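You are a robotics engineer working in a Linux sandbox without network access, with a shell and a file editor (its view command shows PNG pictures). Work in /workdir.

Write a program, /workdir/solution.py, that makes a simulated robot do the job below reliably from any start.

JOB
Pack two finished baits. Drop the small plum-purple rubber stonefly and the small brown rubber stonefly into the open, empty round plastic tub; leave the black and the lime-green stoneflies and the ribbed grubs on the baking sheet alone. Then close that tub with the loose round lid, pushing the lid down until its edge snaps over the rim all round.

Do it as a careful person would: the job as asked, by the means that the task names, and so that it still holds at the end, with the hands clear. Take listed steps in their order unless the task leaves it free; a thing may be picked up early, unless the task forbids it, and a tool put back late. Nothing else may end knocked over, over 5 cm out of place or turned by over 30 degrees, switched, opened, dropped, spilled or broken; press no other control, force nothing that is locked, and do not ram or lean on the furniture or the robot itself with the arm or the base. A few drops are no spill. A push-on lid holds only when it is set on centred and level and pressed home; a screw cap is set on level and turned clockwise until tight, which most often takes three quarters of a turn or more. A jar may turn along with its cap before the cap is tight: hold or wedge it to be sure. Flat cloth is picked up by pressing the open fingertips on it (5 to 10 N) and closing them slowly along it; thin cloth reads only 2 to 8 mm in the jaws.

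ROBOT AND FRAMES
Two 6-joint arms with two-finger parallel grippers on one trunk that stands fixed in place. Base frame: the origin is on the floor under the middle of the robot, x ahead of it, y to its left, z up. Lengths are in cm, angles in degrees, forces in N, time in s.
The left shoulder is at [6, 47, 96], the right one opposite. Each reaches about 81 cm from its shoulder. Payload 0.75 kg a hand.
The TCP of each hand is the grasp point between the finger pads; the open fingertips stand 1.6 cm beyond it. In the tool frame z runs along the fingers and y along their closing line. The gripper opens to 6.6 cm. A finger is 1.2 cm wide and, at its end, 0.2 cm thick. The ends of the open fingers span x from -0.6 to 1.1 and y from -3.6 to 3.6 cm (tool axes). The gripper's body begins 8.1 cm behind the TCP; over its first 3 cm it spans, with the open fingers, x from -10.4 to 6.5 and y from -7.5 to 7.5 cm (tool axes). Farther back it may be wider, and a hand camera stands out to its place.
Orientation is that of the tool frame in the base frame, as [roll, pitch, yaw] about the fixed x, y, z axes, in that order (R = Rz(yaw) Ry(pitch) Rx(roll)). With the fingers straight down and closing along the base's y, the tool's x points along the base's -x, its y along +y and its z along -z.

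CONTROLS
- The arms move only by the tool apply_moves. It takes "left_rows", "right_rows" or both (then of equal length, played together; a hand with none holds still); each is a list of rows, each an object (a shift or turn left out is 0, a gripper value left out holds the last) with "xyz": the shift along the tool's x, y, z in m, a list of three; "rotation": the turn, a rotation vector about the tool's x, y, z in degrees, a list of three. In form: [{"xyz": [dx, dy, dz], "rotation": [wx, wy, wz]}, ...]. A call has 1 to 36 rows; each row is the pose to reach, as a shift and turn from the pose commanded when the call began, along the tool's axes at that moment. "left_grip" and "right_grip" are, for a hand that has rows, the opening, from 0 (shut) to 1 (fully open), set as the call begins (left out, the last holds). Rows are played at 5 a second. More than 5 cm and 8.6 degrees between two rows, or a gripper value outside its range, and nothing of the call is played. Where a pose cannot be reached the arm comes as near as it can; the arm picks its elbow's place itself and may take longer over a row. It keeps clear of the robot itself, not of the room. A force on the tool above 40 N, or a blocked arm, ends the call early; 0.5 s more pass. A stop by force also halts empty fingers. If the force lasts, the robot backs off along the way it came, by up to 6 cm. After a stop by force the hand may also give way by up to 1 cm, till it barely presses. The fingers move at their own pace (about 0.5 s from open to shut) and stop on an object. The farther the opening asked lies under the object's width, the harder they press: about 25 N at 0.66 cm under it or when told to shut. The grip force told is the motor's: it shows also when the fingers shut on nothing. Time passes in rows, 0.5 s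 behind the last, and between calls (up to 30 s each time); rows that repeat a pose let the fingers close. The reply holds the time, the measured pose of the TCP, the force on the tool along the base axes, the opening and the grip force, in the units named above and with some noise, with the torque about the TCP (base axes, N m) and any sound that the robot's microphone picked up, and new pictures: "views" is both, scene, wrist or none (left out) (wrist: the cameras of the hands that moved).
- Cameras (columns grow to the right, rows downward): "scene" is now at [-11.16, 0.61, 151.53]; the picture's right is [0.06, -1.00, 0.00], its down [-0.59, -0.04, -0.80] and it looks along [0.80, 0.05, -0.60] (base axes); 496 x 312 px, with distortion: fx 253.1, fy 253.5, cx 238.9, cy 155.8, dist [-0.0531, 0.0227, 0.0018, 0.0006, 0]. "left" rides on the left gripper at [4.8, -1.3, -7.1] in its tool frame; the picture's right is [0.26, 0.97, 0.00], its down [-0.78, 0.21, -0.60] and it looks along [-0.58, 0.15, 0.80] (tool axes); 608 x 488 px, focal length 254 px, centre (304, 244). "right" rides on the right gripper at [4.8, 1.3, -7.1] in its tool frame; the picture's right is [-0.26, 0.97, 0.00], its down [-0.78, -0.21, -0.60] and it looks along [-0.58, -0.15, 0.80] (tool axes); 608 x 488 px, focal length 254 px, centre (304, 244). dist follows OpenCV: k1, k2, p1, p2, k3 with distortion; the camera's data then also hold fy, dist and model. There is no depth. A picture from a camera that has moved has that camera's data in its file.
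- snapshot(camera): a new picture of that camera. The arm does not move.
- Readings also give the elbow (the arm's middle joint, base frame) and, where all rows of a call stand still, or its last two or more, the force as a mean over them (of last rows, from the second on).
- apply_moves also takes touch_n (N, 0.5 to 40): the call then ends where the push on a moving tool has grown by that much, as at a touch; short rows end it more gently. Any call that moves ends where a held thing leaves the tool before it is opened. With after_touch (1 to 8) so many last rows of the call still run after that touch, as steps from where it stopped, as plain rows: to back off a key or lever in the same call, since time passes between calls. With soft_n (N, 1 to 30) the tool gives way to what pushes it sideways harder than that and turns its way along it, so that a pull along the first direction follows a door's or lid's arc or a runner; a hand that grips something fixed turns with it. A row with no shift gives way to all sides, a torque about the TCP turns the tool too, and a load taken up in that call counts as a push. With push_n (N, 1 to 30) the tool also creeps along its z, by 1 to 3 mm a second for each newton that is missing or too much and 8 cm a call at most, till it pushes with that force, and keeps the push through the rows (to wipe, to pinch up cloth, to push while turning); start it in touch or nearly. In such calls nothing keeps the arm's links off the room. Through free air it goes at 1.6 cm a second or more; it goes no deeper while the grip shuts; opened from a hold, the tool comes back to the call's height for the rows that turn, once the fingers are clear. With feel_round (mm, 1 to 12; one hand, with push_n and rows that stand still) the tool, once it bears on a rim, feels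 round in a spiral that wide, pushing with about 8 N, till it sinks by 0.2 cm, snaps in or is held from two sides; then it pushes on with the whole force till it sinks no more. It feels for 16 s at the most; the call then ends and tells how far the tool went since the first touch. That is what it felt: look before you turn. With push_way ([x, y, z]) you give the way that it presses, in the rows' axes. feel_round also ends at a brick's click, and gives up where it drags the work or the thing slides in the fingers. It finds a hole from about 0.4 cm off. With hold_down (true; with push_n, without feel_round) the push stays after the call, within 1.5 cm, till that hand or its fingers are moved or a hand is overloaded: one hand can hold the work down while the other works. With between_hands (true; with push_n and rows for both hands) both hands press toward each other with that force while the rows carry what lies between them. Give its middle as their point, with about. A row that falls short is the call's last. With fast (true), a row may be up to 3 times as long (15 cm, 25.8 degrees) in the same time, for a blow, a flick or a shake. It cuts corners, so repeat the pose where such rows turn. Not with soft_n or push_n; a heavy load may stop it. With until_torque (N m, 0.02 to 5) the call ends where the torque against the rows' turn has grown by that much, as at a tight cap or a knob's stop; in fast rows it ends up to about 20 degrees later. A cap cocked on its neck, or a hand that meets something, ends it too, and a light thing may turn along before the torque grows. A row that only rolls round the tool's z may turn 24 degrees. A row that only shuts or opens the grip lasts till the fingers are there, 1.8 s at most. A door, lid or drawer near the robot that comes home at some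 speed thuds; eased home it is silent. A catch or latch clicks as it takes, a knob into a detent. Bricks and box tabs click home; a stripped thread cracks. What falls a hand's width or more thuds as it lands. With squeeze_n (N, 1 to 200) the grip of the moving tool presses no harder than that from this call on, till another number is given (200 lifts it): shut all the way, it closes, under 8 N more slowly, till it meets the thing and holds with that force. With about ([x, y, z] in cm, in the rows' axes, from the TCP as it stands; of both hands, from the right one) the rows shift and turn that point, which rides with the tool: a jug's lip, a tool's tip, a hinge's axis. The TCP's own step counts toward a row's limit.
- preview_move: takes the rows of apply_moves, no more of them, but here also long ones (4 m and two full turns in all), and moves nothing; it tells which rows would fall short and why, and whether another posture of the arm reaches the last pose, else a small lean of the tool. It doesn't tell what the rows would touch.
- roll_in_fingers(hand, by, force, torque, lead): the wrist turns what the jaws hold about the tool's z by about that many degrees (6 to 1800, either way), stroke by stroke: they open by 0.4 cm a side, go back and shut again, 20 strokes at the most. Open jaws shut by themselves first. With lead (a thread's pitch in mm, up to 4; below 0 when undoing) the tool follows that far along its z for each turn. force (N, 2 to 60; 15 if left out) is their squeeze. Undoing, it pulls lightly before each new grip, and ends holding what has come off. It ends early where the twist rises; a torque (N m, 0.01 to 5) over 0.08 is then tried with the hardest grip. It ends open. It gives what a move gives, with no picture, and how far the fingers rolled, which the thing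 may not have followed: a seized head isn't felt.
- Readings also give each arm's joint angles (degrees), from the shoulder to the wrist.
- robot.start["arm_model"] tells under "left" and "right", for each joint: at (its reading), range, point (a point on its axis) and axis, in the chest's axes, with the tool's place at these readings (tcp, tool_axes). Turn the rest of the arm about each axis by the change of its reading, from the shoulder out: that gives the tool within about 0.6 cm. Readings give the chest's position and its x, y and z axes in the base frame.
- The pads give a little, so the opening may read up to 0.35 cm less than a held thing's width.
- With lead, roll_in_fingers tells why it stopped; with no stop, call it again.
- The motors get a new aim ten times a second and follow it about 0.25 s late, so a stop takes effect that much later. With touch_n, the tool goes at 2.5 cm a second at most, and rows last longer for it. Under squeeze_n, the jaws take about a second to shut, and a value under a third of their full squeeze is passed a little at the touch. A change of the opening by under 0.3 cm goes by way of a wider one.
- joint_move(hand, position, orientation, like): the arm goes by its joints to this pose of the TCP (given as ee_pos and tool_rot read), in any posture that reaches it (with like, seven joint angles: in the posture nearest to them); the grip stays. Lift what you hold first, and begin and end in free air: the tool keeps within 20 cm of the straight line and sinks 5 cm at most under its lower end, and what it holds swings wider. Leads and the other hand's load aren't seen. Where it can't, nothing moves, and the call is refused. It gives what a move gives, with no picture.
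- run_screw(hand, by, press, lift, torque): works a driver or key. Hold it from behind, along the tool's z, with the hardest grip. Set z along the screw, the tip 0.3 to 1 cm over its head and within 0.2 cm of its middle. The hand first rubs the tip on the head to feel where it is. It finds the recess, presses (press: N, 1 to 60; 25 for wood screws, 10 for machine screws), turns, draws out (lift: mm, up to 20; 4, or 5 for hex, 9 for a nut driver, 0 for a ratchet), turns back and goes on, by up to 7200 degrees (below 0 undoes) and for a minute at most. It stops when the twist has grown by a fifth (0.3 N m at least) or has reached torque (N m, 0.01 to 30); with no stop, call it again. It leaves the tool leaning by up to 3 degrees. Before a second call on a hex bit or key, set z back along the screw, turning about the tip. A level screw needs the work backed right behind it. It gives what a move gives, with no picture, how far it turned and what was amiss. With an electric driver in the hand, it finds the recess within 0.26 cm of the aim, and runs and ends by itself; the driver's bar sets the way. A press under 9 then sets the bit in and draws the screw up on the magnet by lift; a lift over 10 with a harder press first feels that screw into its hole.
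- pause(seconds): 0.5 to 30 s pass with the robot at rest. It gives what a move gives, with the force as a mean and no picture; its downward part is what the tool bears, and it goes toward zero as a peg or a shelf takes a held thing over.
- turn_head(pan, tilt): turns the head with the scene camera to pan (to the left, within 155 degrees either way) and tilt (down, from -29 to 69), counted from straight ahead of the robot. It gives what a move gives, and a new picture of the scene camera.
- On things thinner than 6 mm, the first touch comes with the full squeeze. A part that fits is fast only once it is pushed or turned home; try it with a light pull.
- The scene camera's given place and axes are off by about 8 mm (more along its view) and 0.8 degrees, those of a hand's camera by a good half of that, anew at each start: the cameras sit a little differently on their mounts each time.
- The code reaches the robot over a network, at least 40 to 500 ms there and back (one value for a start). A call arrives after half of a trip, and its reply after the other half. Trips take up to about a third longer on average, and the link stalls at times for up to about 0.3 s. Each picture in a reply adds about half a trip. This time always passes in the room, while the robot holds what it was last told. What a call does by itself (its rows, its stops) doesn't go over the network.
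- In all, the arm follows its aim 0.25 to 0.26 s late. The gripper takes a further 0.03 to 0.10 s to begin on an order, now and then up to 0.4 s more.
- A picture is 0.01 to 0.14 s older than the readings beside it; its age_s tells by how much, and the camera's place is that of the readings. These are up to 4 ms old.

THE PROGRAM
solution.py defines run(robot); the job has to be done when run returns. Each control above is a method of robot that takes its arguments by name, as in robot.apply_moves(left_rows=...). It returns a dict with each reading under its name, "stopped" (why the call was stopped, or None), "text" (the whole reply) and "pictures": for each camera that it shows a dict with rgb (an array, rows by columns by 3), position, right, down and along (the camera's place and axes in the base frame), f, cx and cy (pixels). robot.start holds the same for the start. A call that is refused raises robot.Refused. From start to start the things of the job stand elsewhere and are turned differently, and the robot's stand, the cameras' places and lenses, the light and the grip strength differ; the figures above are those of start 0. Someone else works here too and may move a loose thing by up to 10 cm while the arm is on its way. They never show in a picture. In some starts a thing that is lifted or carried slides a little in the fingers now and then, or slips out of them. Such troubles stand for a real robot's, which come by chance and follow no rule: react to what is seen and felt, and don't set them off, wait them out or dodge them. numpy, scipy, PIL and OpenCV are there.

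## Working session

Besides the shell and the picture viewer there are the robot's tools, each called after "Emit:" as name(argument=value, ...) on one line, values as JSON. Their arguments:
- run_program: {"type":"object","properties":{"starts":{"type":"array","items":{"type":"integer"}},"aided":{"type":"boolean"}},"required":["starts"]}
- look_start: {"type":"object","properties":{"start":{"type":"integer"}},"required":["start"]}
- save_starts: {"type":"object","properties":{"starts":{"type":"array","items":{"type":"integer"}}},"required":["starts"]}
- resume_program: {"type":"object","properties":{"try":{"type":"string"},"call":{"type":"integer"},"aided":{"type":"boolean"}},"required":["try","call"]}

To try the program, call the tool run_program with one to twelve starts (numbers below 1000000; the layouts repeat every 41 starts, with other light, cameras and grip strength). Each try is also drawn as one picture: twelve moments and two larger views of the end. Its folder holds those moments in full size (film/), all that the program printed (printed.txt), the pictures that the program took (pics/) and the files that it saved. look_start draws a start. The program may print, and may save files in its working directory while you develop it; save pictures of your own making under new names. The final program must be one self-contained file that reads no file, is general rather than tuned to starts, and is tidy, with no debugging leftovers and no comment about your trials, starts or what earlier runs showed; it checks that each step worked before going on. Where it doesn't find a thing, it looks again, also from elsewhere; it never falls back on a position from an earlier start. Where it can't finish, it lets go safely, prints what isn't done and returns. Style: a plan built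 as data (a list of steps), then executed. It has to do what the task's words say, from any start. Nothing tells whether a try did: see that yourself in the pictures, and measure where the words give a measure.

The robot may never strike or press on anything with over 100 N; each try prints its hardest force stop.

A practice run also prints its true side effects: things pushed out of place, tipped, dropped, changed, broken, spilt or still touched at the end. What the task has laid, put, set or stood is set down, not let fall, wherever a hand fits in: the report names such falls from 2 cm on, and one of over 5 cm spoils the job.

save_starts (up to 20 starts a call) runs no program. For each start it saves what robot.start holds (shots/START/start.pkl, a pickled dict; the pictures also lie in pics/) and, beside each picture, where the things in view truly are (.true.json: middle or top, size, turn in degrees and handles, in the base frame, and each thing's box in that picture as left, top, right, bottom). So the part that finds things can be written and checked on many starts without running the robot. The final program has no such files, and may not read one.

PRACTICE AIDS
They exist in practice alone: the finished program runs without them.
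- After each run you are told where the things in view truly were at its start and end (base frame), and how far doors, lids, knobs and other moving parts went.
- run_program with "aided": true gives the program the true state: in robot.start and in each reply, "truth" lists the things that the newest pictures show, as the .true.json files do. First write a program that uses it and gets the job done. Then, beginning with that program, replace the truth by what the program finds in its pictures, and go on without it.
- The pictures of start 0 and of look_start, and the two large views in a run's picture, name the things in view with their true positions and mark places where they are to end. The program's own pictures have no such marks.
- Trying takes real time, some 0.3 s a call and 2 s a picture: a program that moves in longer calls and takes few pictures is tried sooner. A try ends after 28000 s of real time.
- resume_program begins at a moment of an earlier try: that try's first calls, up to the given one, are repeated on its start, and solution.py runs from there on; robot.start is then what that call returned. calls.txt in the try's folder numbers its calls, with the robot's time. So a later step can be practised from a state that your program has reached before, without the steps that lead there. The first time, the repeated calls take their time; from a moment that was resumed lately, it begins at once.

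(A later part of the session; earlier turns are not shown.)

```bash
cd /workdir; cat dev/lib0.py; echo ------; cat runs/008_start1/solution.py | tail -150; cat dev/t_scene.py
```

```text
import numpy as np, cv2, time, pickle
from scipy.spatial.transform import Rotation as Rot

def rot(rpy): return Rot.from_euler('xyz', rpy, degrees=True).as_matrix()
def rpy(R): return Rot.from_matrix(R).as_euler('xyz', degrees=True)
def down(yaw, pitch=0.0):
    """fingers down; yaw 0: camera on robot side. pitch>0 leans fingers toward +x(after yaw)"""
    R0=np.array([[-1,0,0],[0,1,0],[0,0,-1.0]])
    return Rot.from_euler('z',yaw,degrees=True).as_matrix()@Rot.from_euler('y',-pitch,degrees=True).as_matrix()@R0

class Arm:
    def __init__(s, robot, side):
        s.robot=robot; s.side=side; s.r=robot.start
        s.p=np.array(s.r[side+'_ee_pos'],float); s.R=rot(s.r[side+'_tool_rot'])
    def meas(s): return np.array(s.r[s.side+'_ee_pos'],float), rot(s.r[s.side+'_tool_rot'])
    def rows(s,p,R,step=3.0,turn=7.0,n=None):
        d=s.R.T@(np.array(p)-s.p); w=Rot.from_matrix(s.R.T@R).as_rotvec(degrees=True)
        n=n or int(max(1,np.ceil(np.linalg.norm(d)/step),np.ceil(np.linalg.norm(w)/turn)))
        return [dict(xyz=(d*k/n/100).tolist(),rotation=(w*k/n).tolist()) for k in range(1,n+1)]
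    def move(s,p,R=None,step=3.0,turn=7.0,hold=0,grip=None,**kw):
        R=s.R if R is None else R
        rows=s.rows(p,R,step,turn); rows+= [rows[-1]]*hold
        a={s.side+'_rows':rows}
        if grip is not None: a[s.side+'_grip']=grip
        s.r=s.robot.apply_moves(**a,**kw)
        s.p=np.array(p,float); s.R=R
        m,Rm=s.meas()
        print(s.side,'cmd',np.round(s.p,2),'meas',m,'rot err',np.round(Rot.from_matrix(Rm@s.R.T).as_rotvec(degrees=True),2),'F',s.r[s.side+'_force'],'open',s.r[s.side+'_opening'],'stop',s.r['stopped'],'J',s.r[s.side+'_joint angles'])
        return s.r

UP,FORE,HAND,BEND=30.59,30.0,20.0,11.23
def Ry(a): return Rot.from_euler('y',a,degrees=True).as_matrix()
def Rz(a): return Rot.from_euler('z',a,degrees=True).as_matrix()
def shoulder(side): return np.array([6,47 if side=='left' else -47,96.0])
def fk(side,q):
    R1=Rz(q[0]); w=shoulder(side)+R1@(Ry(q[1]+BEND)[:,2]*UP+Ry(q[1]+q[2])[:,2]*FORE)
    R=R1@Ry(q[1]+q[2])@Rz(q[3])@Ry(q[4])@Rz(q[5])
    return w+HAND*R[:,2],R
def ik(side,p,R,near=None):
    w=np.asarray(p)-HAND*R[:,2]-shoulder(side); d=np.linalg.norm(w)
    c=(d*d-UP**2-FORE**2)/(2*UP*FORE)
    if c>1: return None
    e=np.arccos(c); a=np.degrees(np.arctan2(w[1],w[0]))
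    q2=np.degrees(np.arctan2(np.hypot(*w[:2]),w[2])-np.arctan2(FORE*np.sin(e),UP+FORE*c))-BEND
    q3=np.degrees(e)+BEND
    W=(Rz(a)@Ry(q2+q3)).T@R
    q4,q5,q6=Rot.from_matrix(W).as_euler('ZYZ',degrees=True)
    return np.array([a,q2,q3,q4,q5,q6])
def joints(r,side):
    j=np.array(r[side+'_joint angles'])[[0,1,3,4,5,6]]
    return j*([-1,1,1,-1,1,-1] if side=='left' else 1)

LOG=open('log.txt','a')
def log(*a): print(*a,file=LOG,flush=True)
def sidepose(yaw,pitch,up=1):
    y,p=np.radians([yaw,pitch]); z=np.array([np.cos(p)*np.cos(y),np.cos(p)*np.sin(y),-np.sin(p)])
    v=up*np.array([np.sin(p)*np.cos(y),np.sin(p)*np.sin(y),np.cos(p)])
    return np.column_stack([np.cross(v,z),v,z])
def state(A,tag):
    r=A.r; s=A.side; m,Rm=A.meas()
    t=[(x['name'][-3:],x['centre'],x.get('tilt'),x.get('foot_top_z')) for x in r.get('truth',[]) if x['name'] in('tub lid','bait tub') and x['centre'][0]<58] if r.get('pictures') else ''
    extra=[l for l in r['text'].split('\n') if not l.startswith(('left_','right_','chest','head','time','right joints','left joints'))]
    log(tag,r['time'],'cmd',A.p.round(2),'meas',m,'dR',Rot.from_matrix(Rm@A.R.T).as_rotvec(degrees=True).round(1),'F',r[s+'_force'],'op',r[s+'_opening'],r[s+'_grasp_force'],'J',joints(r,s),t,extra)
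def jmove(A,p,R):
    q=ik(A.side,p,R); q=q*([-1,1,1,-1,1,-1] if A.side=='left' else 1)
    A.r=A.robot.joint_move(hand=A.side,position=list(map(float,p)),orientation=rpy(R).tolist(),like=np.insert(q,2,0).tolist())
    A.p=np.array(p,float); A.R=R
def touch(A,d,n=5,step=0.2):
    p0=A.p.copy(); d=np.array(d,float); rows=A.rows(A.p+d,A.R,step=step)
    A.r=A.robot.apply_moves(**{A.side+'_rows':rows},touch_n=n)
    u=d/np.linalg.norm(d)
    A.p=p0+u*((A.meas()[0]-p0)@u) if A.r['stopped'] else p0+d
------
import numpy as np, cv2, time, pickle
from scipy.spatial.transform import Rotation as Rot

def rot(rpy): return Rot.from_euler('xyz', rpy, degrees=True).as_matrix()
def rpy(R): return Rot.from_matrix(R).as_euler('xyz', degrees=True)
def down(yaw, pitch=0.0):
    """fingers down; yaw 0: camera on robot side. pitch>0 leans fingers toward +x(after yaw)"""
    R0=np.array([[-1,0,0],[0,1,0],[0,0,-1.0]])
    return Rot.from_euler('z',yaw,degrees=True).as_matrix()@Rot.from_euler('y',-pitch,degrees=True).as_matrix()@R0

class Arm:
    def __init__(s, robot, side):
        s.robot=robot; s.side=side; s.r=robot.start
        s.p=np.array(s.r[side+'_ee_pos'],float); s.R=rot(s.r[side+'_tool_rot'])
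    def meas(s): return np.array(s.r[s.side+'_ee_pos'],float), rot(s.r[s.side+'_tool_rot'])
    def rows(s,p,R,step=3.0,turn=7.0,n=None):
        d=s.R.T@(np.array(p)-s.p); w=Rot.from_matrix(s.R.T@R).as_rotvec(degrees=True)
        n=n or int(max(1,np.ceil(np.linalg.norm(d)/step),np.ceil(np.linalg.norm(w)/turn)))
        return [dict(xyz=(d*k/n/100).tolist(),rotation=(w*k/n).tolist()) for k in range(1,n+1)]
    def move(s,p,R=None,step=3.0,turn=7.0,hold=0,grip=None,**kw):
        R=s.R if R is None else R
        rows=s.rows(p,R,step,turn); rows+= [rows[-1]]*hold
        a={s.side+'_rows':rows}
        if grip is not None: a[s.side+'_grip']=grip
        s.r=s.robot.apply_moves(**a,**kw)
        s.p=np.array(p,float); s.R=R
        m,Rm=s.meas()
        pass
        return s.r

UP,FORE,HAND,BEND=30.59,30.0,20.0,11.23
def Ry(a): return Rot.from_euler('y',a,degrees=True).as_matrix()
def Rz(a): return Rot.from_euler('z',a,degrees=True).as_matrix()
def shoulder(side): return np.array([6,47 if side=='left' else -47,96.0])
def fk(side,q):
    R1=Rz(q[0]); w=shoulder(side)+R1@(Ry(q[1]+BEND)[:,2]*UP+Ry(q[1]+q[2])[:,2]*FORE)
    R=R1@Ry(q[1]+q[2])@Rz(q[3])@Ry(q[4])@Rz(q[5])
    return w+HAND*R[:,2],R
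def ik(side,p,R,near=None):
    w=np.asarray(p)-HAND*R[:,2]-shoulder(side); d=np.linalg.norm(w)
    c=(d*d-UP**2-FORE**2)/(2*UP*FORE)
    if c>1: return None
    e=np.arccos(c); a=np.degrees(np.arctan2(w[1],w[0]))
    q2=np.degrees(np.arctan2(np.hypot(*w[:2]),w[2])-np.arctan2(FORE*np.sin(e),UP+FORE*c))-BEND
    q3=np.degrees(e)+BEND
    W=(Rz(a)@Ry(q2+q3)).T@R
    q4,q5,q6=Rot.from_matrix(W).as_euler('ZYZ',degrees=True)
    return np.array([a,q2,q3,q4,q5,q6])
def joints(r,side):
    j=np.array(r[side+'_joint angles'])[[0,1,3,4,5,6]]
    return j*([-1,1,1,-1,1,-1] if side=='left' else 1)

LOG=open('log.txt','a')
def log(*a): print(*a,file=LOG,flush=True)
def sidepose(yaw,pitch,up=1):
    y,p=np.radians([yaw,pitch]); z=np.array([np.cos(p)*np.cos(y),np.cos(p)*np.sin(y),-np.sin(p)])
    v=up*np.array([np.sin(p)*np.cos(y),np.sin(p)*np.sin(y),np.cos(p)])
    return np.column_stack([np.cross(v,z),v,z])
def state(A,tag):
    r=A.r; s=A.side; m,Rm=A.meas()
    t=[(x['name'][-3:],x['centre'],x.get('tilt'),x.get('foot_top_z')) for x in r.get('truth',[]) if x['name'] in('tub lid','bait tub') and x['centre'][0]<58] if r.get('pictures') else ''
    extra=[l for l in r['text'].split('\n') if not l.startswith(('left_','right_','chest','head','time','right joints','left joints'))]
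    log(tag,r['time'],'cmd',A.p.round(2),'meas',m,'dR',Rot.from_matrix(Rm@A.R.T).as_rotvec(degrees=True).round(1),'F',r[s+'_force'],'op',r[s+'_opening'],r[s+'_grasp_force'],'J',joints(r,s),t,extra)
def jmove(A,p,R):
    q=ik(A.side,p,R); q=q*([-1,1,1,-1,1,-1] if A.side=='left' else 1)
    A.r=A.robot.joint_move(hand=A.side,position=list(map(float,p)),orientation=rpy(R).tolist(),like=np.insert(q,2,0).tolist())
    A.p=np.array(p,float); A.R=R
def touch(A,d,n=5,step=0.2):
    p0=A.p.copy(); d=np.array(d,float); rows=A.rows(A.p+d,A.R,step=step)
    A.r=A.robot.apply_moves(**{A.side+'_rows':rows},touch_n=n)
    u=d/np.linalg.norm(d)
    A.p=p0+u*((A.meas()[0]-p0)@u) if A.r['stopped'] else p0+d

def run(robot):
    lid=np.array([42.0,-5.0,95.2]); tub=np.array([32.2,14.1,99.9])
    A=Arm(robot,'right'); B=Arm(robot,'left')
    B.move([30,45,118],down(0))
    R=down(40,20); tip=1.6*R[:,2]
    jmove(A,lid+[2,0,8]-tip,R); state(A,'jm')
    A.move(lid+[2,0,2.5]-tip,R,grip=0.4,hold=2,views='wrist'); state(A,'above')
    touch(A,[0,0,-4],4); state(A,'touch')
    A.move(A.p+[-15.3,-5,0],step=1.0,hold=2,views='both',push_n=4); state(A,'drag')
    A.p=A.meas()[0]
    A.move(A.p+[0,0,8],views='both'); state(A,'up')
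    c=np.array([x['centre'] for x in A.r['truth'] if x['name']=='tub lid' and x['centre'][0]<50][0])
    R=sidepose(20,10); h=np.array([np.cos(np.radians(20)),np.sin(np.radians(20)),0])
    jmove(A,c-h*9+[0,0,12],R); state(A,'jm')
    A.move(c-h*10+[0,0,1],R,grip=1,hold=2,views='both'); state(A,'pre')
    A.move(c-h*5.7+[0,0,1],R,step=1,hold=2,views='both'); state(A,'in')
    A.move(A.p,hold=8,grip=0,views='both'); state(A,'shut')
    A.move(A.p+[0,0,10],hold=2,views='both'); state(A,'lift')
    def lidc(): return np.array([x['centre'] for x in A.r['truth'] if x['name']=='tub lid' and x['centre'][0]<50][0])
    m,Rm=A.meas(); rel=Rm.T@(lidc()-m); log('rel',rel)
    yaw=66; R=sidepose(yaw,15); h=np.array([np.cos(np.radians(yaw)),np.sin(np.radians(yaw)),0])
    goal=tub+h*1.2+[0,0,1.4]
    A.move(goal+[0,0,4]-R@rel,R,hold=2,views='both'); state(A,'over')
    A.move(A.p+goal+[0,0,2]-lidc(),hold=2,step=0.7,views='both'); state(A,'over')
    A.move(A.p+goal-lidc(),hold=2,step=0.5,views='both'); state(A,'hook')
    A.move(A.p+goal-lidc(),hold=2,step=0.5,views='both'); state(A,'hook')
    A.move(A.p-h*1.6,hold=2,step=0.3,views='both'); state(A,'pull')
    A.move(A.p,hold=4,grip=0.45,views='both'); state(A,'open')
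    A.move(A.p-h*2,hold=2,step=0.3,views='both'); state(A,'out')
    A.move(A.p-h*3,hold=2,step=1,views='both'); state(A,'out')
    A.move(A.p-h*3+[0,0,10]); state(A,'out')
    c=lidc() if 0 else tub
    B.move([30,25,112],down(-50,0)); 
    B.move([c[0],c[1],106],down(-50,0),grip=0.8,hold=2,views='both'); state(B,'above')
    touch(B,[0,0,-5],4); state(B,'touch')
    for n in [8,15,25]:
        B.move(B.p,hold=10,push_n=n,views='both'); state(B,'push')
    B.move(B.p+[0,0,8],views='both'); state(B,'up')
import pickle,json,time,sys
exec(open('src/a_head.py').read()+open('src/b_vision.py').read())
np.set_printoptions(precision=1,suppress=True,linewidth=200)
for s in range(30):
    d=pickle.load(open(f'shots/{s}/start.pkl','rb')); T={}
    for c in ['scene','left','right']:
        for t in json.load(open(f'shots/{s}/pics/000_{c}.true.json'))['things']:
            if t['name'] in('tub lid','bait tub') and t['foot_top_z'][0]>94.1: continue
            T[t['name']]=np.array(t['centre'])
    t0=time.time(); v=View(d['pictures']['scene']); near=np.array([50,0,BENCH]); o=[s]
    for n,sh in(('bait tub',TUB),('tub lid',LID)):
        f,sc=spot_round(v,sh,near+grid(span(35,1),span(45,1),[0.])); r=fit_round(v,sh,f,0.02,0.3)
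        o+=[n[-3:],(r.foot-T.get(n,0))[:2],'%.2f %.2f'%(sc,r.support)]
    e=find_front_edge(v,r.foot); o+=['edge %.1f %.0f'%((r.foot-e.point)@e.inward,bearing(e.inward))]
    for f in find_flies(v,np.array([45,10,BENCH]),35):
        if (f.place-e.point)@e.inward>0: o+=[f.kind,(f.place-T.get(f.kind+' stonefly',0))[:2]]
    print(*o,'%.1fs'%(time.time()-t0))
```

```bash
cd /workdir; cat dev/table.py; python3 dev/table.py; cat dev/mont.py; cat dev/fing.py | head -40; ls runs/008_start1 runs/008_start1/pics | head -100; cat runs/008_start1/log.txt | cut -c1-330
```

```text
import json,pickle,glob
for s in range(30):
    d=pickle.load(open(f'shots/{s}/start.pkl','rb'))
    th={}
    for c in ['scene','left','right']:
        for t in json.load(open(f'shots/{s}/pics/000_{c}.true.json'))['things']:
            t=dict(t); t.pop('box',None)
            th[json.dumps(t)]=t
    p=d['pictures']['scene']
    print(s,d['left_ee_pos'],d['right_ee_pos'],d['head pan, tilt'],p['position'],p['f'],p['rgb'].shape)
    for n,t in th.items(): 
        if s in(1,2): print('   ',t)
        else: print('    ',t['name'],t.get('centre',t.get('top')),t.get('yaw'),end=';')
    print()
0 [25.69, 13.52, 118.7] [30.06, -47.03, 115.84] [3.7, 36.5] [-11.16   0.61 151.53] 253.1 (312, 496, 3)
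     plum stonefly [54.7, 14.6, 94.3] 140.0;     bait tub [46.1, 1.4, 97.0] 109.0;     brown stonefly [36.6, 15.2, 94.3] 14.0;
1 [28.48, 21.07, 118.69] [30.04, -46.99, 115.84] [-1.1, 37.7] [-11.22  -0.19 151.33] 232.1 (312, 496, 3)
    {'name': 'plum stonefly', 'centre': [48.0, 14.9, 94.3], 'size': [3.6, 0.8, 0.7], 'yaw': 144.0, 'tilt': 0, 'foot_top_z': [94.0, 94.7]}
    {'name': 'bait tub', 'centre': [32.2, 14.1, 97.0], 'size': [10.3, 10.1, 5.9], 'yaw': 81.0, 'tilt': 0, 'foot_top_z': [94.0, 99.9]}
    {'name': 'brown stonefly', 'centre': [45.3, 20.6, 94.3], 'size': [2.7, 0.8, 0.7], 'yaw': -118.0, 'tilt': 0, 'foot_top_z': [94.0, 94.7]}
    {'name': 'jug cap', 'centre': [61.9, 17.0, 101.2], 'size': [4.4, 4.3, 1.4], 'yaw': -90.0, 'tilt': 0, 'foot_top_z': [100.5, 101.9]}
    {'name': 'tub lid', 'centre': [42.0, -5.0, 94.6], 'size': [11.4, 11.4, 1.2], 'yaw': -90.0, 'tilt': 0, 'foot_top_z': [94.0, 95.2]}
    {'name': 'tool drawer', 'centre': [43.6, -32.4, 83.5], 'handles': [[23.1, -32.4, 84.0]], 'moves': 'slides', 'axis': [-1.0, 0.0, 0.0], 'now': 0.0, 'shut_open': [0.0, 30.0]}
    {'name': 'tub lid', 'centre': [62.9, 14.7, 99.9], 'size': [11.4, 11.4, 1.2], 'yaw': -90.0, 'tilt': 0, 'foot_top_z': [99.3, 100.5]}
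    {'name': 'hook drawer', 'centre': [43.6, 10.4, 83.5], 'handles': [[23.1, 10.4, 84.0]], 'moves': 'slides', 'axis': [-1.0, 0.0, 0.0], 'now': 0.0, 'shut_open': [0.0, 30.0]}
    {'name': 'plastisol puck', 'centre': [62.9, 14.7, 96.7], 'size': [8.6, 8.6, 3.8], 'yaw': -90.0, 'tilt': 0, 'foot_top_z': [94.8, 98.6]}
    {'name': 'bait tub', 'centre': [62.9, 14.7, 97.4], 'size': [10.3, 10.1, 5.9], 'yaw': -90.0, 'tilt': 0, 'foot_top_z': [94.4, 100.3]}
    {'name': 'chartreuse bottle cap', 'centre': [56.0, -82.0, 108.0], 'size': [2.4, 2.4, 4.3], 'yaw': -90.0, 'tilt': 0, 'foot_top_z': [105.8, 110.1]}

2 [28.28, 21.38, 118.67] [30.06, -46.99, 115.82] [-6.3, 37.6] [-11.27  -1.04 151.35] 252.3 (312, 496, 3)
    {'name': 'plum stonefly', 'centre': [52.5, 27.0, 94.3], 'size': [3.6, 0.8, 0.7], 'yaw': 27.0, 'tilt': 0, 'foot_top_z': [94.0, 94.7]}
    {'name': 'bait tub', 'centre': [43.7, 7.9, 97.0], 'size': [10.3, 10.1, 5.9], 'yaw': 99.0, 'tilt': 0, 'foot_top_z': [94.0, 99.9]}
    {'name': 'brown stonefly', 'centre': [42.5, 29.9, 94.3], 'size': [2.7, 0.8, 0.7], 'yaw': -133.0, 'tilt': 0, 'foot_top_z': [94.0, 94.7]}
    {'name': 'tool drawer', 'centre': [48.6, -37.4, 83.5], 'handles': [[28.1, -37.4, 84.0]], 'moves': 'slides', 'axis': [-1.0, 0.0, 0.0], 'now': 0.0, 'shut_open': [0.0, 30.0]}
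    {'name': 'jug cap', 'centre': [66.9, 12.0, 101.2], 'size': [4.4, 4.3, 1.4], 'yaw': -90.0, 'tilt': 0, 'foot_top_z': [100.5, 101.9]}
    {'name': 'tub lid', 'centre': [47.0, -10.0, 94.6], 'size': [11.4, 11.4, 1.2], 'yaw': -90.0, 'tilt': 0, 'foot_top_z': [94.0, 95.2]}
    {'name': 'hook drawer', 'centre': [48.6, 5.4, 83.5], 'handles': [[28.1, 5.4, 84.0]], 'moves': 'slides', 'axis': [-1.0, 0.0, 0.0], 'now': 0.0, 'shut_open': [0.0, 30.0]}
    {'name': 'tub lid', 'centre': [67.9, 9.7, 99.9], 'size': [11.4, 11.4, 1.2], 'yaw': -90.0, 'tilt': 0, 'foot_top_z': [99.3, 100.5]}

3 [28.6, 20.89, 118.66] [30.02, -47.02, 115.83] [20.1, 38.4] [-11.84   3.24 151.22] 251.2 (312, 496, 3)
     plum stonefly [48.1, 26.9, 94.3] -166.0;     bait tub [39.8, 8.6, 97.0] 74.0;     brown stonefly [28.1, 22.2, 94.3] 136.0;     jug cap [61.9, 17.0, 101.2] -90.0;     tool drawer [43.6, -32.4, 83.5] None;     tub lid [42.0, -5.0, 94.6] -90.0;     tub lid [62.9, 14.7, 99.9] -90.0;     hook drawer [43.6, 10.4, 83.5] None;     plastisol puck [62.9, 14.7, 96.7] -90.0;     bait tub [62.9, 14.7, 97.4] -90.0;     chartreuse bottle cap [56.0, -82.0, 108.0] -90.0;
4 [28.96, 30.26, 118.74] [30.04, -47.0, 115.84] [15.0, 38.8] [-11.62   2.43 151.16] 202.1 (312, 496, 3)
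     bait tub [33.8, 14.1, 97.0] 176.0;     brown stonefly [30.9, 28.4, 94.3] -129.0;     tool drawer [43.6, -32.4, 83.5] None;     jug cap [61.9, 17.0, 101.2] -90.0;     tub lid [62.9, 14.7, 99.9] -90.0;     hook drawer [43.6, 10.4, 83.5] None;     plastisol puck [62.9, 14.7, 96.7] -90.0;     bait tub [62.9, 14.7, 97.4] -90.0;     chartreuse bottle cap [56.0, -82.0, 108.0] -90.0;     tub lid [42.0, -5.0, 94.6] -90.0;
5 [27.95, 21.7, 118.64] [30.01, -46.98, 115.85] [2.0, 52.6] [-12.61   0.29 149.04] 257.3 (312, 496, 3)
     plum stonefly [41.5, 26.0, 94.3] 174.0;     bait tub [37.1, 4.8, 97.0] -169.0;     brown stonefly [46.3, 28.4, 94.3] -71.0;     tool drawer [43.6, -37.4, 83.5] None;     jug cap [61.9, 12.0, 101.2] -90.0;     tub lid [62.9, 9.7, 99.9] -90.0;     hook drawer [43.6, 5.4, 83.5] None;     tub lid [42.0, -10.0, 94.6] -90.0;     plastisol puck [62.9, 9.7, 96.7] -90.0;     bait tub [62.9, 9.7, 97.4] -90.0;
6 [31.05, 28.11, 118.67] [30.06, -47.02, 115.82] [13.0, 34.1] [-11.23   2.19 151.93] 211.6 (312, 496, 3)
     plum stonefly [44.4, 24.1, 94.3] -50.0;     bait tub [43.7, 8.8, 97.0] -90.0;     brown stonefly [34.0, 28.6, 94.3] 35.0;     jug cap [61.9, 17.0, 101.2] -90.0;     tool drawer [43.6, -32.4, 83.5] None;     tub lid [62.9, 14.7, 99.9] -90.0;     plastisol puck [62.9, 14.7, 96.7] -90.0;     bait tub [62.9, 14.7, 97.4] -90.0;     hook drawer [43.6, 10.4, 83.5] None;     tub lid [42.0, -5.0, 94.6] -90.0;     chartreuse bottle cap [56.0, -82.0, 108.0] -90.0;
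7 [30.06, 47.05, 118.44] [29.56, -19.55, 118.68] [4.4, 51.8] [-12.55   0.63 149.14] 275.6 (312, 496, 3)
     plum stonefly [44.5, 4.1, 94.3] -81.0;     bait tub [45.3, -7.5, 97.0] -44.0;     brown stonefly [49.1, 8.0, 94.3] 47.0;     tub lid [52.0, -25.0, 94.6] -90.0;     hook drawer [53.6, -9.6, 83.5] None;
8 [25.36, 14.16, 118.61] [30.06, -46.97, 115.82] [-7.3, 50.3] [-12.43  -1.06 149.37] 200.8 (312, 496, 3)
     plum stonefly [52.8, 20.7, 94.3] 42.0;     bait tub [50.9, 1.5, 97.0] -153.0;     brown stonefly [39.9, 12.0, 94.3] -160.0;     tool drawer [53.6, -42.4, 83.5] None;     tub lid [52.0, -15.0, 94.6] -90.0;
9 [29.83, 19.12, 118.61] [30.02, -47.0, 115.83] [2.4, 35.5] [-11.07   0.4  151.7 ] 268.3 (312, 496, 3)
     plum stonefly [52.5, 13.5, 94.3] -157.0;     bait tub [41.6, 12.4, 97.0] 7.0;     brown stonefly [32.0, 19.1, 94.3] 58.0;     tool drawer [48.6, -37.4, 83.5] None;     tub lid [47.0, -10.0, 94.6] -90.0;     jug cap [66.9, 12.0, 101.2] -90.0;     hook drawer [48.6, 5.4, 83.5] None;     tub lid [67.9, 9.7, 99.9] -90.0;     plastisol puck [67.9, 9.7, 96.7] -90.0;
10 [30.08, 46.97, 118.29] [27.72, -22.05, 118.74] [10.0, 46.4] [-12.09   1.52 149.95] 215.9 (312, 496, 3)
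     plum stonefly [41.2, 4.1, 94.3] -145.0;     bait tub [47.8, -10.4, 97.0] -69.0;     brown stonefly [37.2, 9.7, 94.3] -73.0;     tub lid [47.0, -30.0, 94.6] -90.0;     hook drawer [48.6, -14.6, 83.5] None;     jug cap [66.9, -8.0, 101.2] -90.0;
11 [29.88, 29.36, 118.71] [30.08, -47.03, 115.8] [-7.1, 55.4] [-13.    -0.96 148.65] 210.1 (312, 496, 3)
     plum stonefly [48.7, 27.2, 94.3] 152.0;     bait tub [37.2, 11.0, 97.0] 17.0;     brown stonefly [28.8, 22.4, 94.3] -106.0;     tool drawer [43.6, -32.4, 83.5] None;     jug cap [61.9, 17.0, 101.2] -90.0;     tub lid [62.9, 14.7, 99.9] -90.0;     plastisol puck [62.9, 14.7, 96.7] -90.0;     bait tub [62.9, 14.7, 97.4] -90.0;     hook drawer [43.6, 10.4, 83.5] None;     tub lid [42.0, -5.0, 94.6] -90.0;     chartreuse bottle cap [56.0, -82.0, 108.0] -90.0;
12 [26.92, 23.06, 118.73] [30.0, -47.03, 115.8] [0.7, 38.6] [-1.1280e+01  1.2000e-01  1.5119e+02] 223.3 (312, 496, 3)
     plum stonefly [42.1, 19.2, 94.3] 173.0;     bait tub [40.0, 10.3, 97.0] -87.0;     brown stonefly [41.4, 30.1, 94.3] -106.0;     tool drawer [43.6, -32.4, 83.5] None;     jug cap [61.9, 17.0, 101.2] -90.0;     tub lid [42.0, -5.0, 94.6] -90.0;     hook drawer [43.6, 10.4, 83.5] None;     tub lid [62.9, 14.7, 99.9] -90.0;     plastisol puck [62.9, 14.7, 96.7] -90.0;     bait tub [62.9, 14.7, 97.4] -90.0;     chartreuse bottle cap [56.0, -82.0, 108.0] -90.0;
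13 [30.07, 47.04, 118.34] [30.12, -18.64, 118.7] [3.1, 54.1] [-12.8    0.43 148.83] 217.1 (312, 496, 3)
     plum stonefly [33.9, 13.0, 94.3] -75.0;     bait tub [34.0, -8.1, 97.0] -121.0;     brown stonefly [44.7, 13.6, 94.3] 108.0;     tub lid [42.0, -25.0, 94.6] -90.0;     hook drawer [43.6, -9.6, 83.5] None;     jug cap [61.9, -3.0, 101.2] -90.0;     tub lid [62.9, -5.3, 99.9] -90.0;     plastisol puck [62.9, -5.3, 96.7] -90.0;     bait tub [62.9, -5.3, 97.4] -90.0;     amber grub [65.3, -23.8, 94.9] None;     olive grub [68.0, -24.6, 94.9] -88.0;
14 [29.56, 29.61, 118.74] [30.09, -47.1, 115.81] [0.2, 44.8] [-1.181e+01  2.000e-02  1.502e+02] 271.7 (312, 496, 3)
     plum stonefly [39.5, 31.3, 94.3] 179.0;     bait tub [34.3, 11.1, 97.0] -23.0;     brown stonefly [31.2, 26.1, 94.3] -125.0;     tool drawer [43.6, -32.4, 83.5] None;     jug cap [61.9, 17.0, 101.2] -90.0;     tub lid [62.9, 14.7, 99.9] -90.0;     hook drawer [43.6, 10.4, 83.5] None;     plastisol puck [62.9, 14.7, 96.7] -90.0;     bait tub [62.9, 14.7, 97.4] -90.0;     tub lid [42.0, -5.0, 94.6] -90.0;     chartreuse bottle cap [56.0, -82.0, 108.0] -90.0;
15 [27.8, 21.94, 118.66] [30.05, -47.0, 115.85] [-3.8, 49.0] [-12.24  -0.56 149.56] 211.2 (312, 496, 3)
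     plum stonefly [39.5, 28.7, 94.3] -86.0;     bait tub [45.7, 10.4, 97.0] 119.0;     brown stonefly [39.2, 23.5, 94.3] 36.0;     tool drawer [48.6, -37.4, 83.5] None;     jug cap [66.9, 12.0, 101.2] -90.0;     hook drawer [48.6, 5.4, 83.5] None;     tub lid [47.0, -10.0, 94.6] -90.0;
16 [26.88, 32.16, 118.74] [30.06, -46.98, 115.81] [4.3, 46.5] [-11.91   0.66 149.83] 197.0 (312, 496, 3)
     plum stonefly [39.1, 27.5, 94.3] -160.0;     bait tub [40.1, 16.6, 97.0] -40.0;     brown stonefly [54.8, 41.2, 94.3] -179.0;     tool drawer [48.6, -27.4, 83.5] None;     jug cap [66.9, 22.0, 101.2] -90.0;     hook drawer [48.6, 15.4, 83.5] None;
17 [27.56, 22.34, 121.19] [30.03, -47.02, 115.85] [21.8, 40.6] [-12.1    3.45 150.86] 225.2 (312, 496, 3)
     plum stonefly [47.4, 19.6, 94.3] 132.0;     bait tub [42.8, 7.9, 97.0] -92.0;     brown stonefly [26.5, 19.9, 94.3] -98.0;     tool drawer [43.6, -37.4, 83.5] None;     jug cap [61.9, 12.0, 101.2] -90.0;     tub lid [62.9, 9.7, 99.9] -90.0;     tub lid [42.0, -10.0, 94.6] -90.0;     hook drawer [43.6, 5.4, 83.5] None;     plastisol puck [62.9, 9.7, 96.7] -90.0;     bait tub [62.9, 9.7, 97.4] -90.0;
18 [30.05, 47.0, 115.85] [26.36, -12.09, 118.56] [-11.4, 42.0] [-11.73  -1.81 150.64] 222.9 (312, 496, 3)
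     plum stonefly [40.5, 6.9, 94.3] 12.0;     bait tub [38.0, -2.4, 97.0] 41.0;     tub lid [47.0, -20.0, 94.6] -90.0;     hook drawer [48.6, -4.6, 83.5] None;
19 [31.5, 27.54, 118.67] [30.05, -47.02, 115.87] [13.7, 51.3] [-12.7    1.94 149.22] 268.0 (312, 496, 3)
     plum stonefly [34.1, 22.5, 94.3] -41.0;     bait tub [41.4, 11.6, 97.0] 83.0;     brown stonefly [44.3, 31.7, 94.3] -67.0;     jug cap [61.9, 17.0, 101.2] -90.0;     tool drawer [43.6, -32.4, 83.5] None;     tub lid [62.9, 14.7, 99.9] -90.0;     plastisol puck [62.9, 14.7, 96.7] -90.0;     bait tub [62.9, 14.7, 97.4] -90.0;     hook drawer [43.6, 10.4, 83.5] None;     tub lid [42.0, -5.0, 94.6] -90.0;     chartreuse bottle cap [56.0, -82.0, 108.0] -90.0;
20 [28.43, 30.68, 118.7] [30.06, -46.96, 115.82] [19.3, 45.7] [-12.39   2.92 150.06] 212.4 (312, 496, 3)
     plum stonefly [41.6, 20.9, 94.3] 64.0;     bait tub [30.8, 10.0, 97.0] 91.0;     brown stonefly [41.6, 28.6, 94.3] 90.0;     tool drawer [43.6, -32.4, 83.5] None;     jug cap [61.9, 17.0, 101.2] -90.0;     tub lid [62.9, 14.7, 99.9] -90.0;     hook drawer [43.6, 10.4, 83.5] None;     plastisol puck [62.9, 14.7, 96.7] -90.0;     bait tub [62.9, 14.7, 97.4] -90.0;     tub lid [42.0, -5.0, 94.6] -90.0;
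21 [30.11, 46.98, 118.47] [28.96, -20.42, 118.72] [-0.6, 53.6] [-1.273e+01 -8.000e-02  1.489e+02] 228.1 (312, 496, 3)
     bait tub [36.3, -4.5, 97.0] -179.0;     brown stonefly [32.0, 8.8, 94.3] 146.0;     tub lid [42.0, -25.0, 94.6] -90.0;     hook drawer [43.6, -9.6, 83.5] None;     jug cap [61.9, -3.0, 101.2] -90.0;     tub lid [62.9, -5.3, 99.9] -90.0;     plastisol puck [62.9, -5.3, 96.7] -90.0;     bait tub [62.9, -5.3, 97.4] -90.0;     amber grub [65.3, -23.8, 94.9] None;
22 [29.2, 30.04, 118.73] [30.03, -46.99, 115.85] [22.5, 42.7] [-12.32   3.48 150.53] 243.3 (312, 496, 3)
     plum stonefly [49.3, 17.0, 94.3] -63.0;     bait tub [32.9, 13.9, 97.0] -152.0;     brown stonefly [35.6, 38.8, 94.3] -107.0;     jug cap [61.9, 22.0, 101.2] -90.0;     tub lid [62.9, 19.7, 99.9] -90.0;     tool drawer [43.6, -27.4, 83.5] None;     tub lid [42.0, 0.0, 94.6] -90.0;     hook drawer [43.6, 15.4, 83.5] None;     plastisol puck [62.9, 19.7, 96.7] -90.0;     bait tub [62.9, 19.7, 97.4] -90.0;     spare measuring cup [42.0, -85.4, 99.8] 10.0;
23 [30.04, 46.99, 115.82] [26.39, -12.07, 118.65] [-15.5, 34.4] [-11.36  -2.6  151.88] 210.6 (312, 496, 3)
     plum stonefly [33.6, 5.7, 94.3] 91.0;     bait tub [40.6, -8.8, 97.0] 113.0;     brown stonefly [37.4, 14.9, 94.3] 108.0;     tub lid [42.0, -25.0, 94.6] -90.0;     hook drawer [43.6, -9.6, 83.5] None;     jug cap [61.9, -3.0, 101.2] -90.0;     tub lid [62.9, -5.3, 99.9] -90.0;     plastisol puck [62.9, -5.3, 96.7] -90.0;     bait tub [62.9, -5.3, 97.4] -90.0;
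24 [30.07, 47.04, 118.39] [30.35, -18.42, 118.71] [-7.5, 47.6] [-12.15  -1.12 149.77] 275.8 (312, 496, 3)
     plum stonefly [36.9, -6.8, 94.3] 129.0;     bait tub [45.2, -7.5, 97.0] 93.0;     brown stonefly [44.4, 14.3, 94.3] -133.0;     tub lid [42.0, -25.0, 94.6] -90.0;     hook drawer [43.6, -9.6, 83.5] None;     jug cap [61.9, -3.0, 101.2] -90.0;     tub lid [62.9, -5.3, 99.9] -90.0;     plastisol puck [62.9, -5.3, 96.7] -90.0;     bait tub [62.9, -5.3, 97.4] -90.0;     amber grub [65.3, -23.8, 94.9] None;
25 [30.71, 28.5, 118.71] [30.05, -46.99, 115.81] [26.5, 50.7] [-13.28   3.71 149.31] 208.5 (312, 496, 3)
     plum stonefly [36.2, 27.8, 94.3] -111.0;     bait tub [35.7, 11.5, 97.0] -36.0;     brown stonefly [29.6, 30.0, 94.3] -79.0;     jug cap [61.9, 17.0, 101.2] -90.0;     tool drawer [43.6, -32.4, 83.5] None;     tub lid [62.9, 14.7, 99.9] -90.0;     plastisol puck [62.9, 14.7, 96.7] -90.0;     bait tub [62.9, 14.7, 97.4] -90.0;     hook drawer [43.6, 10.4, 83.5] None;     tub lid [42.0, -5.0, 94.6] -90.0;     chartreuse bottle cap [56.0, -82.0, 108.0] -90.0;
26 [26.75, 11.2, 118.61] [26.41, -12.03, 118.63] [-12.3, 37.1] [-11.39  -2.03 151.44] 260.8 (312, 496, 3)
     plum stonefly [51.2, 8.3, 94.3] 128.0;     bait tub [40.3, -1.7, 97.0] -90.0;     brown stonefly [46.2, 15.4, 94.3] -10.0;     tub lid [47.0, -20.0, 94.6] -90.0;     hook drawer [48.6, -4.6, 83.5] None;     jug cap [66.9, 2.0, 101.2] -90.0;
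27 [30.13, 18.66, 118.65] [30.04, -47.03, 115.81] [19.5, 47.3] [-12.55   2.89 149.81] 247.4 (312, 496, 3)
     plum stonefly [40.5, 23.2, 94.3] 141.0;     bait tub [36.7, 6.9, 97.0] 118.0;     tool drawer [48.6, -37.4, 83.5] None;     tub lid [47.0, -10.0, 94.6] -90.0;     jug cap [66.9, 12.0, 101.2] -90.0;     hook drawer [48.6, 5.4, 83.5] None;     tub lid [67.9, 9.7, 99.9] -90.0;     plastisol puck [67.9, 9.7, 96.7] -90.0;     bait tub [67.9, 9.7, 97.4] -90.0;
28 [30.06, 47.03, 118.39] [25.1, -14.63, 118.64] [-20.7, 44.6] [-12.37  -3.15 150.23] 217.6 (312, 496, 3)
     plum stonefly [48.7, 15.3, 94.3] -64.0;     bait tub [35.9, -5.9, 97.0] 61.0;     brown stonefly [47.2, -8.0, 94.3] 119.0;     tub lid [42.0, -25.0, 94.6] -90.0;     hook drawer [43.6, -9.6, 83.5] None;     jug cap [61.9, -3.0, 101.2] -90.0;     tub lid [62.9, -5.3, 99.9] -90.0;     plastisol puck [62.9, -5.3, 96.7] -90.0;     bait tub [62.9, -5.3, 97.4] -90.0;
29 [30.11, 18.77, 118.67] [30.07, -47.07, 115.84] [10.1, 51.8] [-12.65   1.44 149.15] 250.5 (312, 496, 3)
     plum stonefly [48.1, 13.9, 94.3] -23.0;     bait tub [44.8, 5.8, 97.0] 179.0;     brown stonefly [44.2, 24.5, 94.3] -173.0;     tool drawer [48.6, -37.4, 83.5] None;     jug cap [66.9, 12.0, 101.2] -90.0;     tub lid [47.0, -10.0, 94.6] -90.0;     hook drawer [48.6, 5.4, 83.5] None;     tub lid [67.9, 9.7, 99.9] -90.0;     plastisol puck [67.9, 9.7, 96.7] -90.0;     bait tub [67.9, 9.7, 97.4] -90.0;
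import sys,cv2,numpy as np
out=sys.argv[1]; cols=int(sys.argv[2]); sc=float(sys.argv[3]); fs=sys.argv[4:]
ims=[]
for f in fs:
    im=cv2.imread(f); im=cv2.resize(im,None,fx=sc,fy=sc,interpolation=cv2.INTER_CUBIC if sc>1 else cv2.INTER_AREA)
    cv2.putText(im,'/'.join(f.split('/')[-3::2]),(5,15),0,0.5,(0,255,255),1); ims.append(im)
H=max(i.shape[0] for i in ims); W=max(i.shape[1] for i in ims)
rows=(len(ims)+cols-1)//cols
M=np.zeros((H*rows,W*cols,3),np.uint8)
for k,i in enumerate(ims): M[k//cols*H:k//cols*H+i.shape[0],k%cols*W:k%cols*W+i.shape[1]]=i
cv2.imwrite(out,M)
import sys; sys.path.insert(0,'dev')
from lib0 import *; from scipy.optimize import least_squares
np.set_printoptions(precision=3,suppress=True,linewidth=200)
def nominal(side):
    s=1 if side=='right' else -1
    right=np.array([-0.256*s,0.9667,0]); along=np.array([-0.577,-0.1528*s,0.8024]); 
    right/=np.linalg.norm(right); along-=right*(right@along); along/=np.linalg.norm(along)
    return np.array([4.8,1.29*s,-7.06]),np.column_stack([right,np.cross(along,right),along])
def proj(P,c,A): v=(P-c)@A; return np.stack([304+253.7*v[...,0]/v[...,2],244+253.7*v[...,1]/v[...,2]],-1)
if __name__=='__main__':
  data=[]
  for s in range(30):
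    d=pickle.load(open(f'shots/{s}/start.pkl','rb'))
    for side in ['left','right']:
        im=d['pictures'][side]['rgb']; g=im.max(2)
        res=[]
        for sy in (-1,1):
            c,A=nominal(side); e=proj(np.array([[0.6,sy*3.3,1.6],[-0.6,sy*3.3,1.6]]),c,A); u=e.mean(0).astype(int)
            sub=g[u[1]-70:u[1]+90,u[0]-70:u[0]+70]
            m=(sub<75).astype('u1'); m=cv2.morphologyEx(m,cv2.MORPH_CLOSE,np.ones((3,3)))
            cs=max(cv2.findContours(m,cv2.RETR_EXTERNAL,cv2.CHAIN_APPROX_NONE)[0],key=cv2.contourArea)
            ap=cv2.approxPolyDP(cs,1.8,True)[:,0]
            inner=[(i,p) for i,p in enumerate(ap) if 0<p[0]<139 and 0<p[1]<159]
            if len(inner)==2:
                (i,a),(j,b)=sorted(inner,key=lambda t:t[1][1]); n=len(ap)
                if (i-j)%n==1: a2,b2=ap[(i+1)%n],ap[(j-1)%n]
                elif (j-i)%n==1: a2,b2=ap[(i-1)%n],ap[(j+1)%n]
                else: continue
                res.append(np.array([a2,a,b,b2])+u-70)
        if len(res)==2: data.append((s,side,np.array(res,float)))
  print(len(data),[(s,k[0]) for s,k,_ in data])
  def model(x,sy): 
      a=np.array([x[0],sy*x[1],x[2]]); b=np.array([x[3],sy*3.3,x[2]])
      return np.array([a+2*np.array([x[4],sy*x[5],-1]),a,b,b+2*np.array([x[6],0,-1])])
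  def resid(x):
      out=[]
      for k,(s,side,obs) in enumerate(data):
          c,A=nominal(side); o=x[7+3*k:10+3*k]
          for f,sy in enumerate((-1,1)):
              p=proj(model(x,sy),c+o,A); out+=list((p[1:3]-obs[f,1:3]).ravel())
runs/008_start1:
calls.txt
film
film.png
log.txt
pics
printed.txt
solution.py

runs/008_start1/pics:
000_left.json
000_left.png
000_right.json
000_right.png
000_scene.json
000_scene.png
003_right.json
003_right.png
006_right.json
006_right.png
006_scene.json
006_scene.png
007_right.json
007_right.png
007_scene.json
007_scene.png
009_right.json
009_right.png
009_scene.json
009_scene.png
010_right.json
010_right.png
010_scene.json
010_scene.png
011_right.json
011_right.png
011_scene.json
011_scene.png
012_right.json
012_right.png
012_scene.json
012_scene.png
013_right.json
013_right.png
013_scene.json
013_scene.png
014_right.json
014_right.png
014_scene.json
014_scene.png
015_right.json
015_right.png
015_scene.json
015_scene.png
016_right.json
016_right.png
016_scene.json
016_scene.png
017_right.json
017_right.png
017_scene.json
017_scene.png
018_right.json
018_right.png
018_scene.json
018_scene.png
019_right.json
019_right.png
019_scene.json
019_scene.png
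020_right.json
020_right.png
020_scene.json
020_scene.png
023_left.json
023_left.png
023_scene.json
023_scene.png
025_left.json
025_left.png
025_scene.json
025_scene.png
026_left.json
026_left.png
026_scene.json
026_scene.png
027_left.json
027_left.png
027_scene.json
027_scene.png
028_left.json
028_left.png
028_scene.json
028_scene.png
jm 4.1 cmd [ 43.58  -5.35 104.7 ] meas [ 43.48  -5.71 103.89] dR [-1.2  1.1  0. ] F [-15.5, -18.2, -7.9] op 6.61 0.1 J [48.9 29.  54.3 -3.  78.6  8.9]  []
above 5.6 cmd [43.58 -5.35 99.2 ] meas [43.67 -5.41 98.27] dR [-1.1  0.8 -0.1] F [7.9, 7.2, 7.2] op 2.61 0.2 J [48.9 29.3 64.7 -3.4 67.6  9.7] [('tub', [32.2, 14.1, 97.0], 0, [94.0, 99.9]), ('lid', [42.0, -5.0, 94.6], 0, [94.0, 95.2])] []
touch 8.0 cmd [43.58 -5.35 97.31] meas [43.66 -5.38 97.31] dR [-0.9  0.6 -0.1] F [-4.4, -4.7, -2.8] op 2.61 0.1 J [49.  29.3 66.6 -3.5 65.5  9.9]  ["stopped in row 8 (right hand): the force on the tool changed by as much as was asked; the commanded pose now lies on the row's line, as far along as the tool got"]
drag 12.5 cmd [ 28.28 -10.35  97.31] meas [29.28 -9.94 97.21] dR [ 0.2 -0.2 -0.6] F [11.2, 14.9, 11.9] op 2.59 0.0 J [ 61.3   5.4 102.7  -9.3  53.3  26.1] [('tub', [32.2, 14.1, 97.0], 0, [94.0, 99.9]), ('lid', [27.9, -9.5, 94.6], 0, [94.0, 95.2])] []
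up 14.0 cmd [ 29.28  -9.94 105.21] meas [ 28.81 -10.16 102.98] dR [-2.3  1.4 -0.4] F [0.6, -0.1, -9.7] op 2.6 0.1 J [61.5  4.  92.6 -7.7 67.7 23.7] [('tub', [32.2, 14.1, 97.0], 0, [94.0, 99.9]), ('lid', [27.6, -9.7, 94.6], 0, [94.0, 95.2])] []
jm 17.3 cmd [ 19.14 -12.78 106.6 ] meas [ 19.14 -12.4  105.53] dR [-1.   0.5 -0.2] F [-0.9, 15.0, -3.5] op 2.6 0.0 J [ 100.8   -4.   128.8  -86.    76.6 -147.5]  []
pre 19.1 cmd [ 18.2  -13.12  95.6 ] meas [ 18.25 -13.07  95.49] dR [ 0.1  0.4 -0.4] F [0.1, 4.6, 4.9] op 6.61 0.0 J [ 102.9   11.2  135.8  -90.    77.5 -123.4] [('tub', [32.2, 14.1, 97.0], 0, [94.0, 99.9]), ('lid', [27.6, -9.7, 94.6], 0, [94.0, 95.2])] []
in 21.4 cmd [ 22.24 -11.65  95.6 ] meas [ 22.22 -12.04  95.25] dR [-0.4  0.3 -0.2] F [-1.3, -12.1, 4.1] op 6.61 0.1 J [  94.6   12.2  135.   -97.2   73.1 -123.4] [('tub', [32.2, 14.1, 97.0], 0, [94.0, 99.9]), ('lid', [27.6, -9.7, 94.6], 0, [94.0, 95.2])] []
shut 24.5 cmd [ 22.24 -11.65  95.6 ] meas [ 22.29 -11.9   95.27] dR [-0.3 -0.  -0.3] F [0.1, -8.2, 5.0] op 1.07 32.9 J [  94.5   12.5  134.7  -97.3   73.3 -123.4] [('tub', [32.2, 14.1, 97.0], 0, [94.0, 99.9]), ('lid', [27.8, -9.6, 95.1], 5, [93.8, 96.5])] []
lift 26.6 cmd [ 22.24 -11.65 105.6 ] meas [ 22.26 -11.78 104.13] dR [-2.3  0.  -0.2] F [-0.8, 1.1, -9.1] op 1.03 33.0 J [  94.5   -1.8  129.4  -90.4   71.6 -146. ] [('tub', [32.2, 14.1, 97.0], 0, [94.0, 99.9]), ('lid', [27.9, -9.7, 103.8], 9, [101.9, 105.7])] []
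rel [0.05918379 0.80421521 5.96612397]
over 29.6 cmd [ 30.31   9.72 106.07] meas [ 30.06   9.51 105.08] dR [-1.2  0.5  0.1] F [-8.2, -15.1, -2.4] op 1.03 33.7 J [  67.3   17.7   96.1 -171.8    7.5  -97.8] [('tub', [32.2, 14.1, 97.0], 0, [94.0, 99.9]), ('lid', [32.5, 15.1, 103.5], 16, [100.8, 106.3])] []
over 31.1 cmd [ 30.5    9.81 105.87] meas [ 30.22   9.64 104.84] dR [-1.2  0.7  0.1] F [-9.9, -14.8, -1.7] op 1.02 33.7 J [  67.2   18.2   95.7 -172.9    7.5  -96.7] [('tub', [32.2, 14.1, 97.0], 0, [94.0, 99.9]), ('lid', [32.7, 15.2, 103.3], 17, [100.5, 106.1])] []
hook 33.4 cmd [ 30.49   9.81 103.87] meas [ 30.35   9.89 103.62] dR [-0.7  0.4  0.1] F [-0.2, 3.0, 7.0] op 1.02 33.5 J [  67.1   19.7   96.4 -175.1   10.3  -94.5] [('tub', [32.2, 14.1, 97.0], 0, [94.0, 99.9]), ('lid', [32.7, 15.4, 102.1], 17, [99.3, 104.8])] []
hook 35.1 cmd [ 30.48   9.61 103.07] meas [ 30.31   9.69 102.77] dR [-0.6  0.8 -0.1] F [-1.4, 4.3, 6.8] op 1.01 33.0 J [  67.1   20.1   97.6 -175.2   11.8  -94. ] [('tub', [32.2, 14.1, 97.0], 0, [94.0, 99.9]), ('lid', [32.7, 15.2, 101.2], 17, [98.4, 104.0])] []
pull 37.7 cmd [ 29.83   8.14 103.07] meas [ 29.96   8.48 102.03] dR [-0.7  0.6 -0.4] F [7.0, 15.5, 2.0] op 1.02 32.9 J [  67.1   18.7  101.4 -174.6   14.2  -94.6] [('tub', [31.9, 13.1, 97.0], 0, [94.0, 100.0]), ('lid', [32.3, 14.0, 100.6], 16, [97.9, 103.2])] []
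open 40.6 cmd [ 29.83   8.14 103.07] meas [ 29.95   8.47 102.06] dR [-0.5  0.9 -0.5] F [0.3, 1.5, -0.7] op 2.98 0.0 J [  67.1   18.7  101.4 -174.7   14.3  -94.2] [('tub', [31.9, 13.1, 97.0], 0, [94.0, 100.0]), ('lid', [32.3, 14.0, 100.2], 10, [98.4, 102.1])] []
out 43.3 cmd [ 29.01   6.32 103.07] meas [ 29.08   6.53 101.29] dR [-1.3  1.6 -0.6] F [-0.2, 17.5, 1.2] op 2.95 0.2 J [  67.1   15.8  106.8 -175.2   15.8  -93.3] [('tub', [31.4, 11.8, 98.3], 23, [93.1, 103.5]), ('lid', [31.3, 11.7, 101.7], 13, [99.6, 103.9])] []
out 45.4 cmd [ 27.79   3.58 103.07] meas [ 27.98   3.76 100.72] dR [-2.1  1.8 -0.7] F [0.4, 19.2, -2.3] op 3.04 0.1 J [  67.1   11.5  113.9 -175.2   17.9  -93.3] [('tub', [31.8, 12.4, 97.0], 0, [94.0, 99.9]), ('lid', [31.8, 12.4, 99.7], 0, [99.1, 100.3])] []
out 47.3 cmd [ 26.57   0.84 113.07] meas [ 26.58   1.16 110.4 ] dR [-2.4  1.2  0.5] F [-2.1, 1.9, -9.5] op 3.04 0.0 J [  67.    -1.9  110.8 -161.7    1.2 -108.2]  []
above 51.9 cmd [ 32.2  14.1 106. ] meas [ 32.32  14.5  105.89] dR [ 0.4  1.  -0.1] F [-9.1, 12.6, -6.2] op 5.28 0.0 J [-50.7  12.3  74.3  -0.5  94.4  -0.7] [('tub', [31.8, 12.4, 97.0], 0, [94.0, 99.9]), ('lid', [31.8, 12.4, 99.7], 0, [99.1, 100.3])] []
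touch 53.6 cmd [ 32.2   14.1  105.86] meas [ 32.37  14.39 105.86] dR [ 0.1  0.8 -0.1] F [-7.4, 11.1, -8.3] op 5.28 0.0 J [-50.8  12.3  74.3  -0.6  94.1  -0.7]  ["stopped in row 4 (left hand): the force on the tool changed by as much as was asked; the commanded pose now lies on the row's line, as far along as the tool got"]
push 56.5 cmd [ 32.2   14.1  105.86] meas [ 32.41  14.22 102.71] dR [-0.1  0.7 -0.1] F [2.7, -3.0, 6.4] op 5.28 0.0 J [-50.9  12.4  80.1  -0.6  87.9  -0.7] [('tub', [31.8, 12.4, 97.0], 0, [94.0, 99.9]), ('lid', [31.8, 12.4, 99.7], 0, [99.1, 100.3])] []
push 59.5 cmd [ 32.2   14.1  105.86] meas [ 32.45  14.11 101.83] dR [-1.4 -0.4 -0.1] F [4.5, -3.4, 21.1] op 5.31 0.0 J [-50.9  11.6  82.9  -0.6  84.2  -0.7] [('tub', [31.8, 12.3, 96.9], 0, [94.0, 99.9]), ('lid', [31.8, 12.3, 99.5], 0, [98.9, 100.1])] ['heard: snap']
push 62.6 cmd [ 32.2   14.1  105.86] meas [ 32.48  14.02 101.84] dR [-2.5 -1.2 -0.2] F [7.9, -7.9, 34.1] op 5.3 0.1 J [-50.9  10.8  84.1  -0.7  82.4  -0.6] [('tub', [31.8, 12.2, 96.9], 0, [93.9, 99.9]), ('lid', [31.8, 12.2, 99.5], 0, [98.9, 100.1])] []
up 64.1 cmd [ 32.2   14.1  113.86] meas [ 32.27  14.32 107.3 ] dR [-0.   0.8 -0.2] F [-10.1, 12.4, -8.0] op 5.3 0.0 J [-50.9  12.4  71.3  -0.6  96.8  -0.8] [('tub', [31.7, 12.3, 97.0], 0, [94.0, 99.9]), ('lid', [31.7, 12.3, 99.6], 0, [99.0, 100.2])] []
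```

View /workdir/shots/1/pics/000_scene.png

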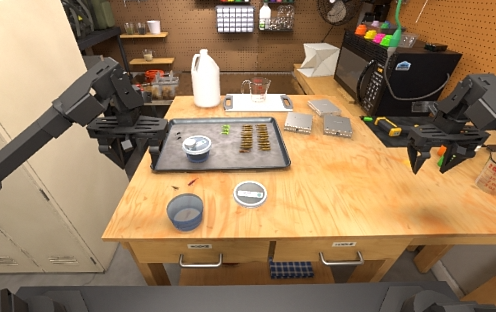

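```bash
cd /workdir; P=runs/008_start1/pics; python3 dev/mont.py dev/a.png 4 0.6 $P/003_right.png $P/007_right.png $P/009_right.png $P/011_right.png $P/012_right.png $P/013_right.png $P/016_right.png $P/017_right.png $P/018_right.png $P/020_right.png $P/023_left.png $P/028_left.png
```

```text
(no output)
```

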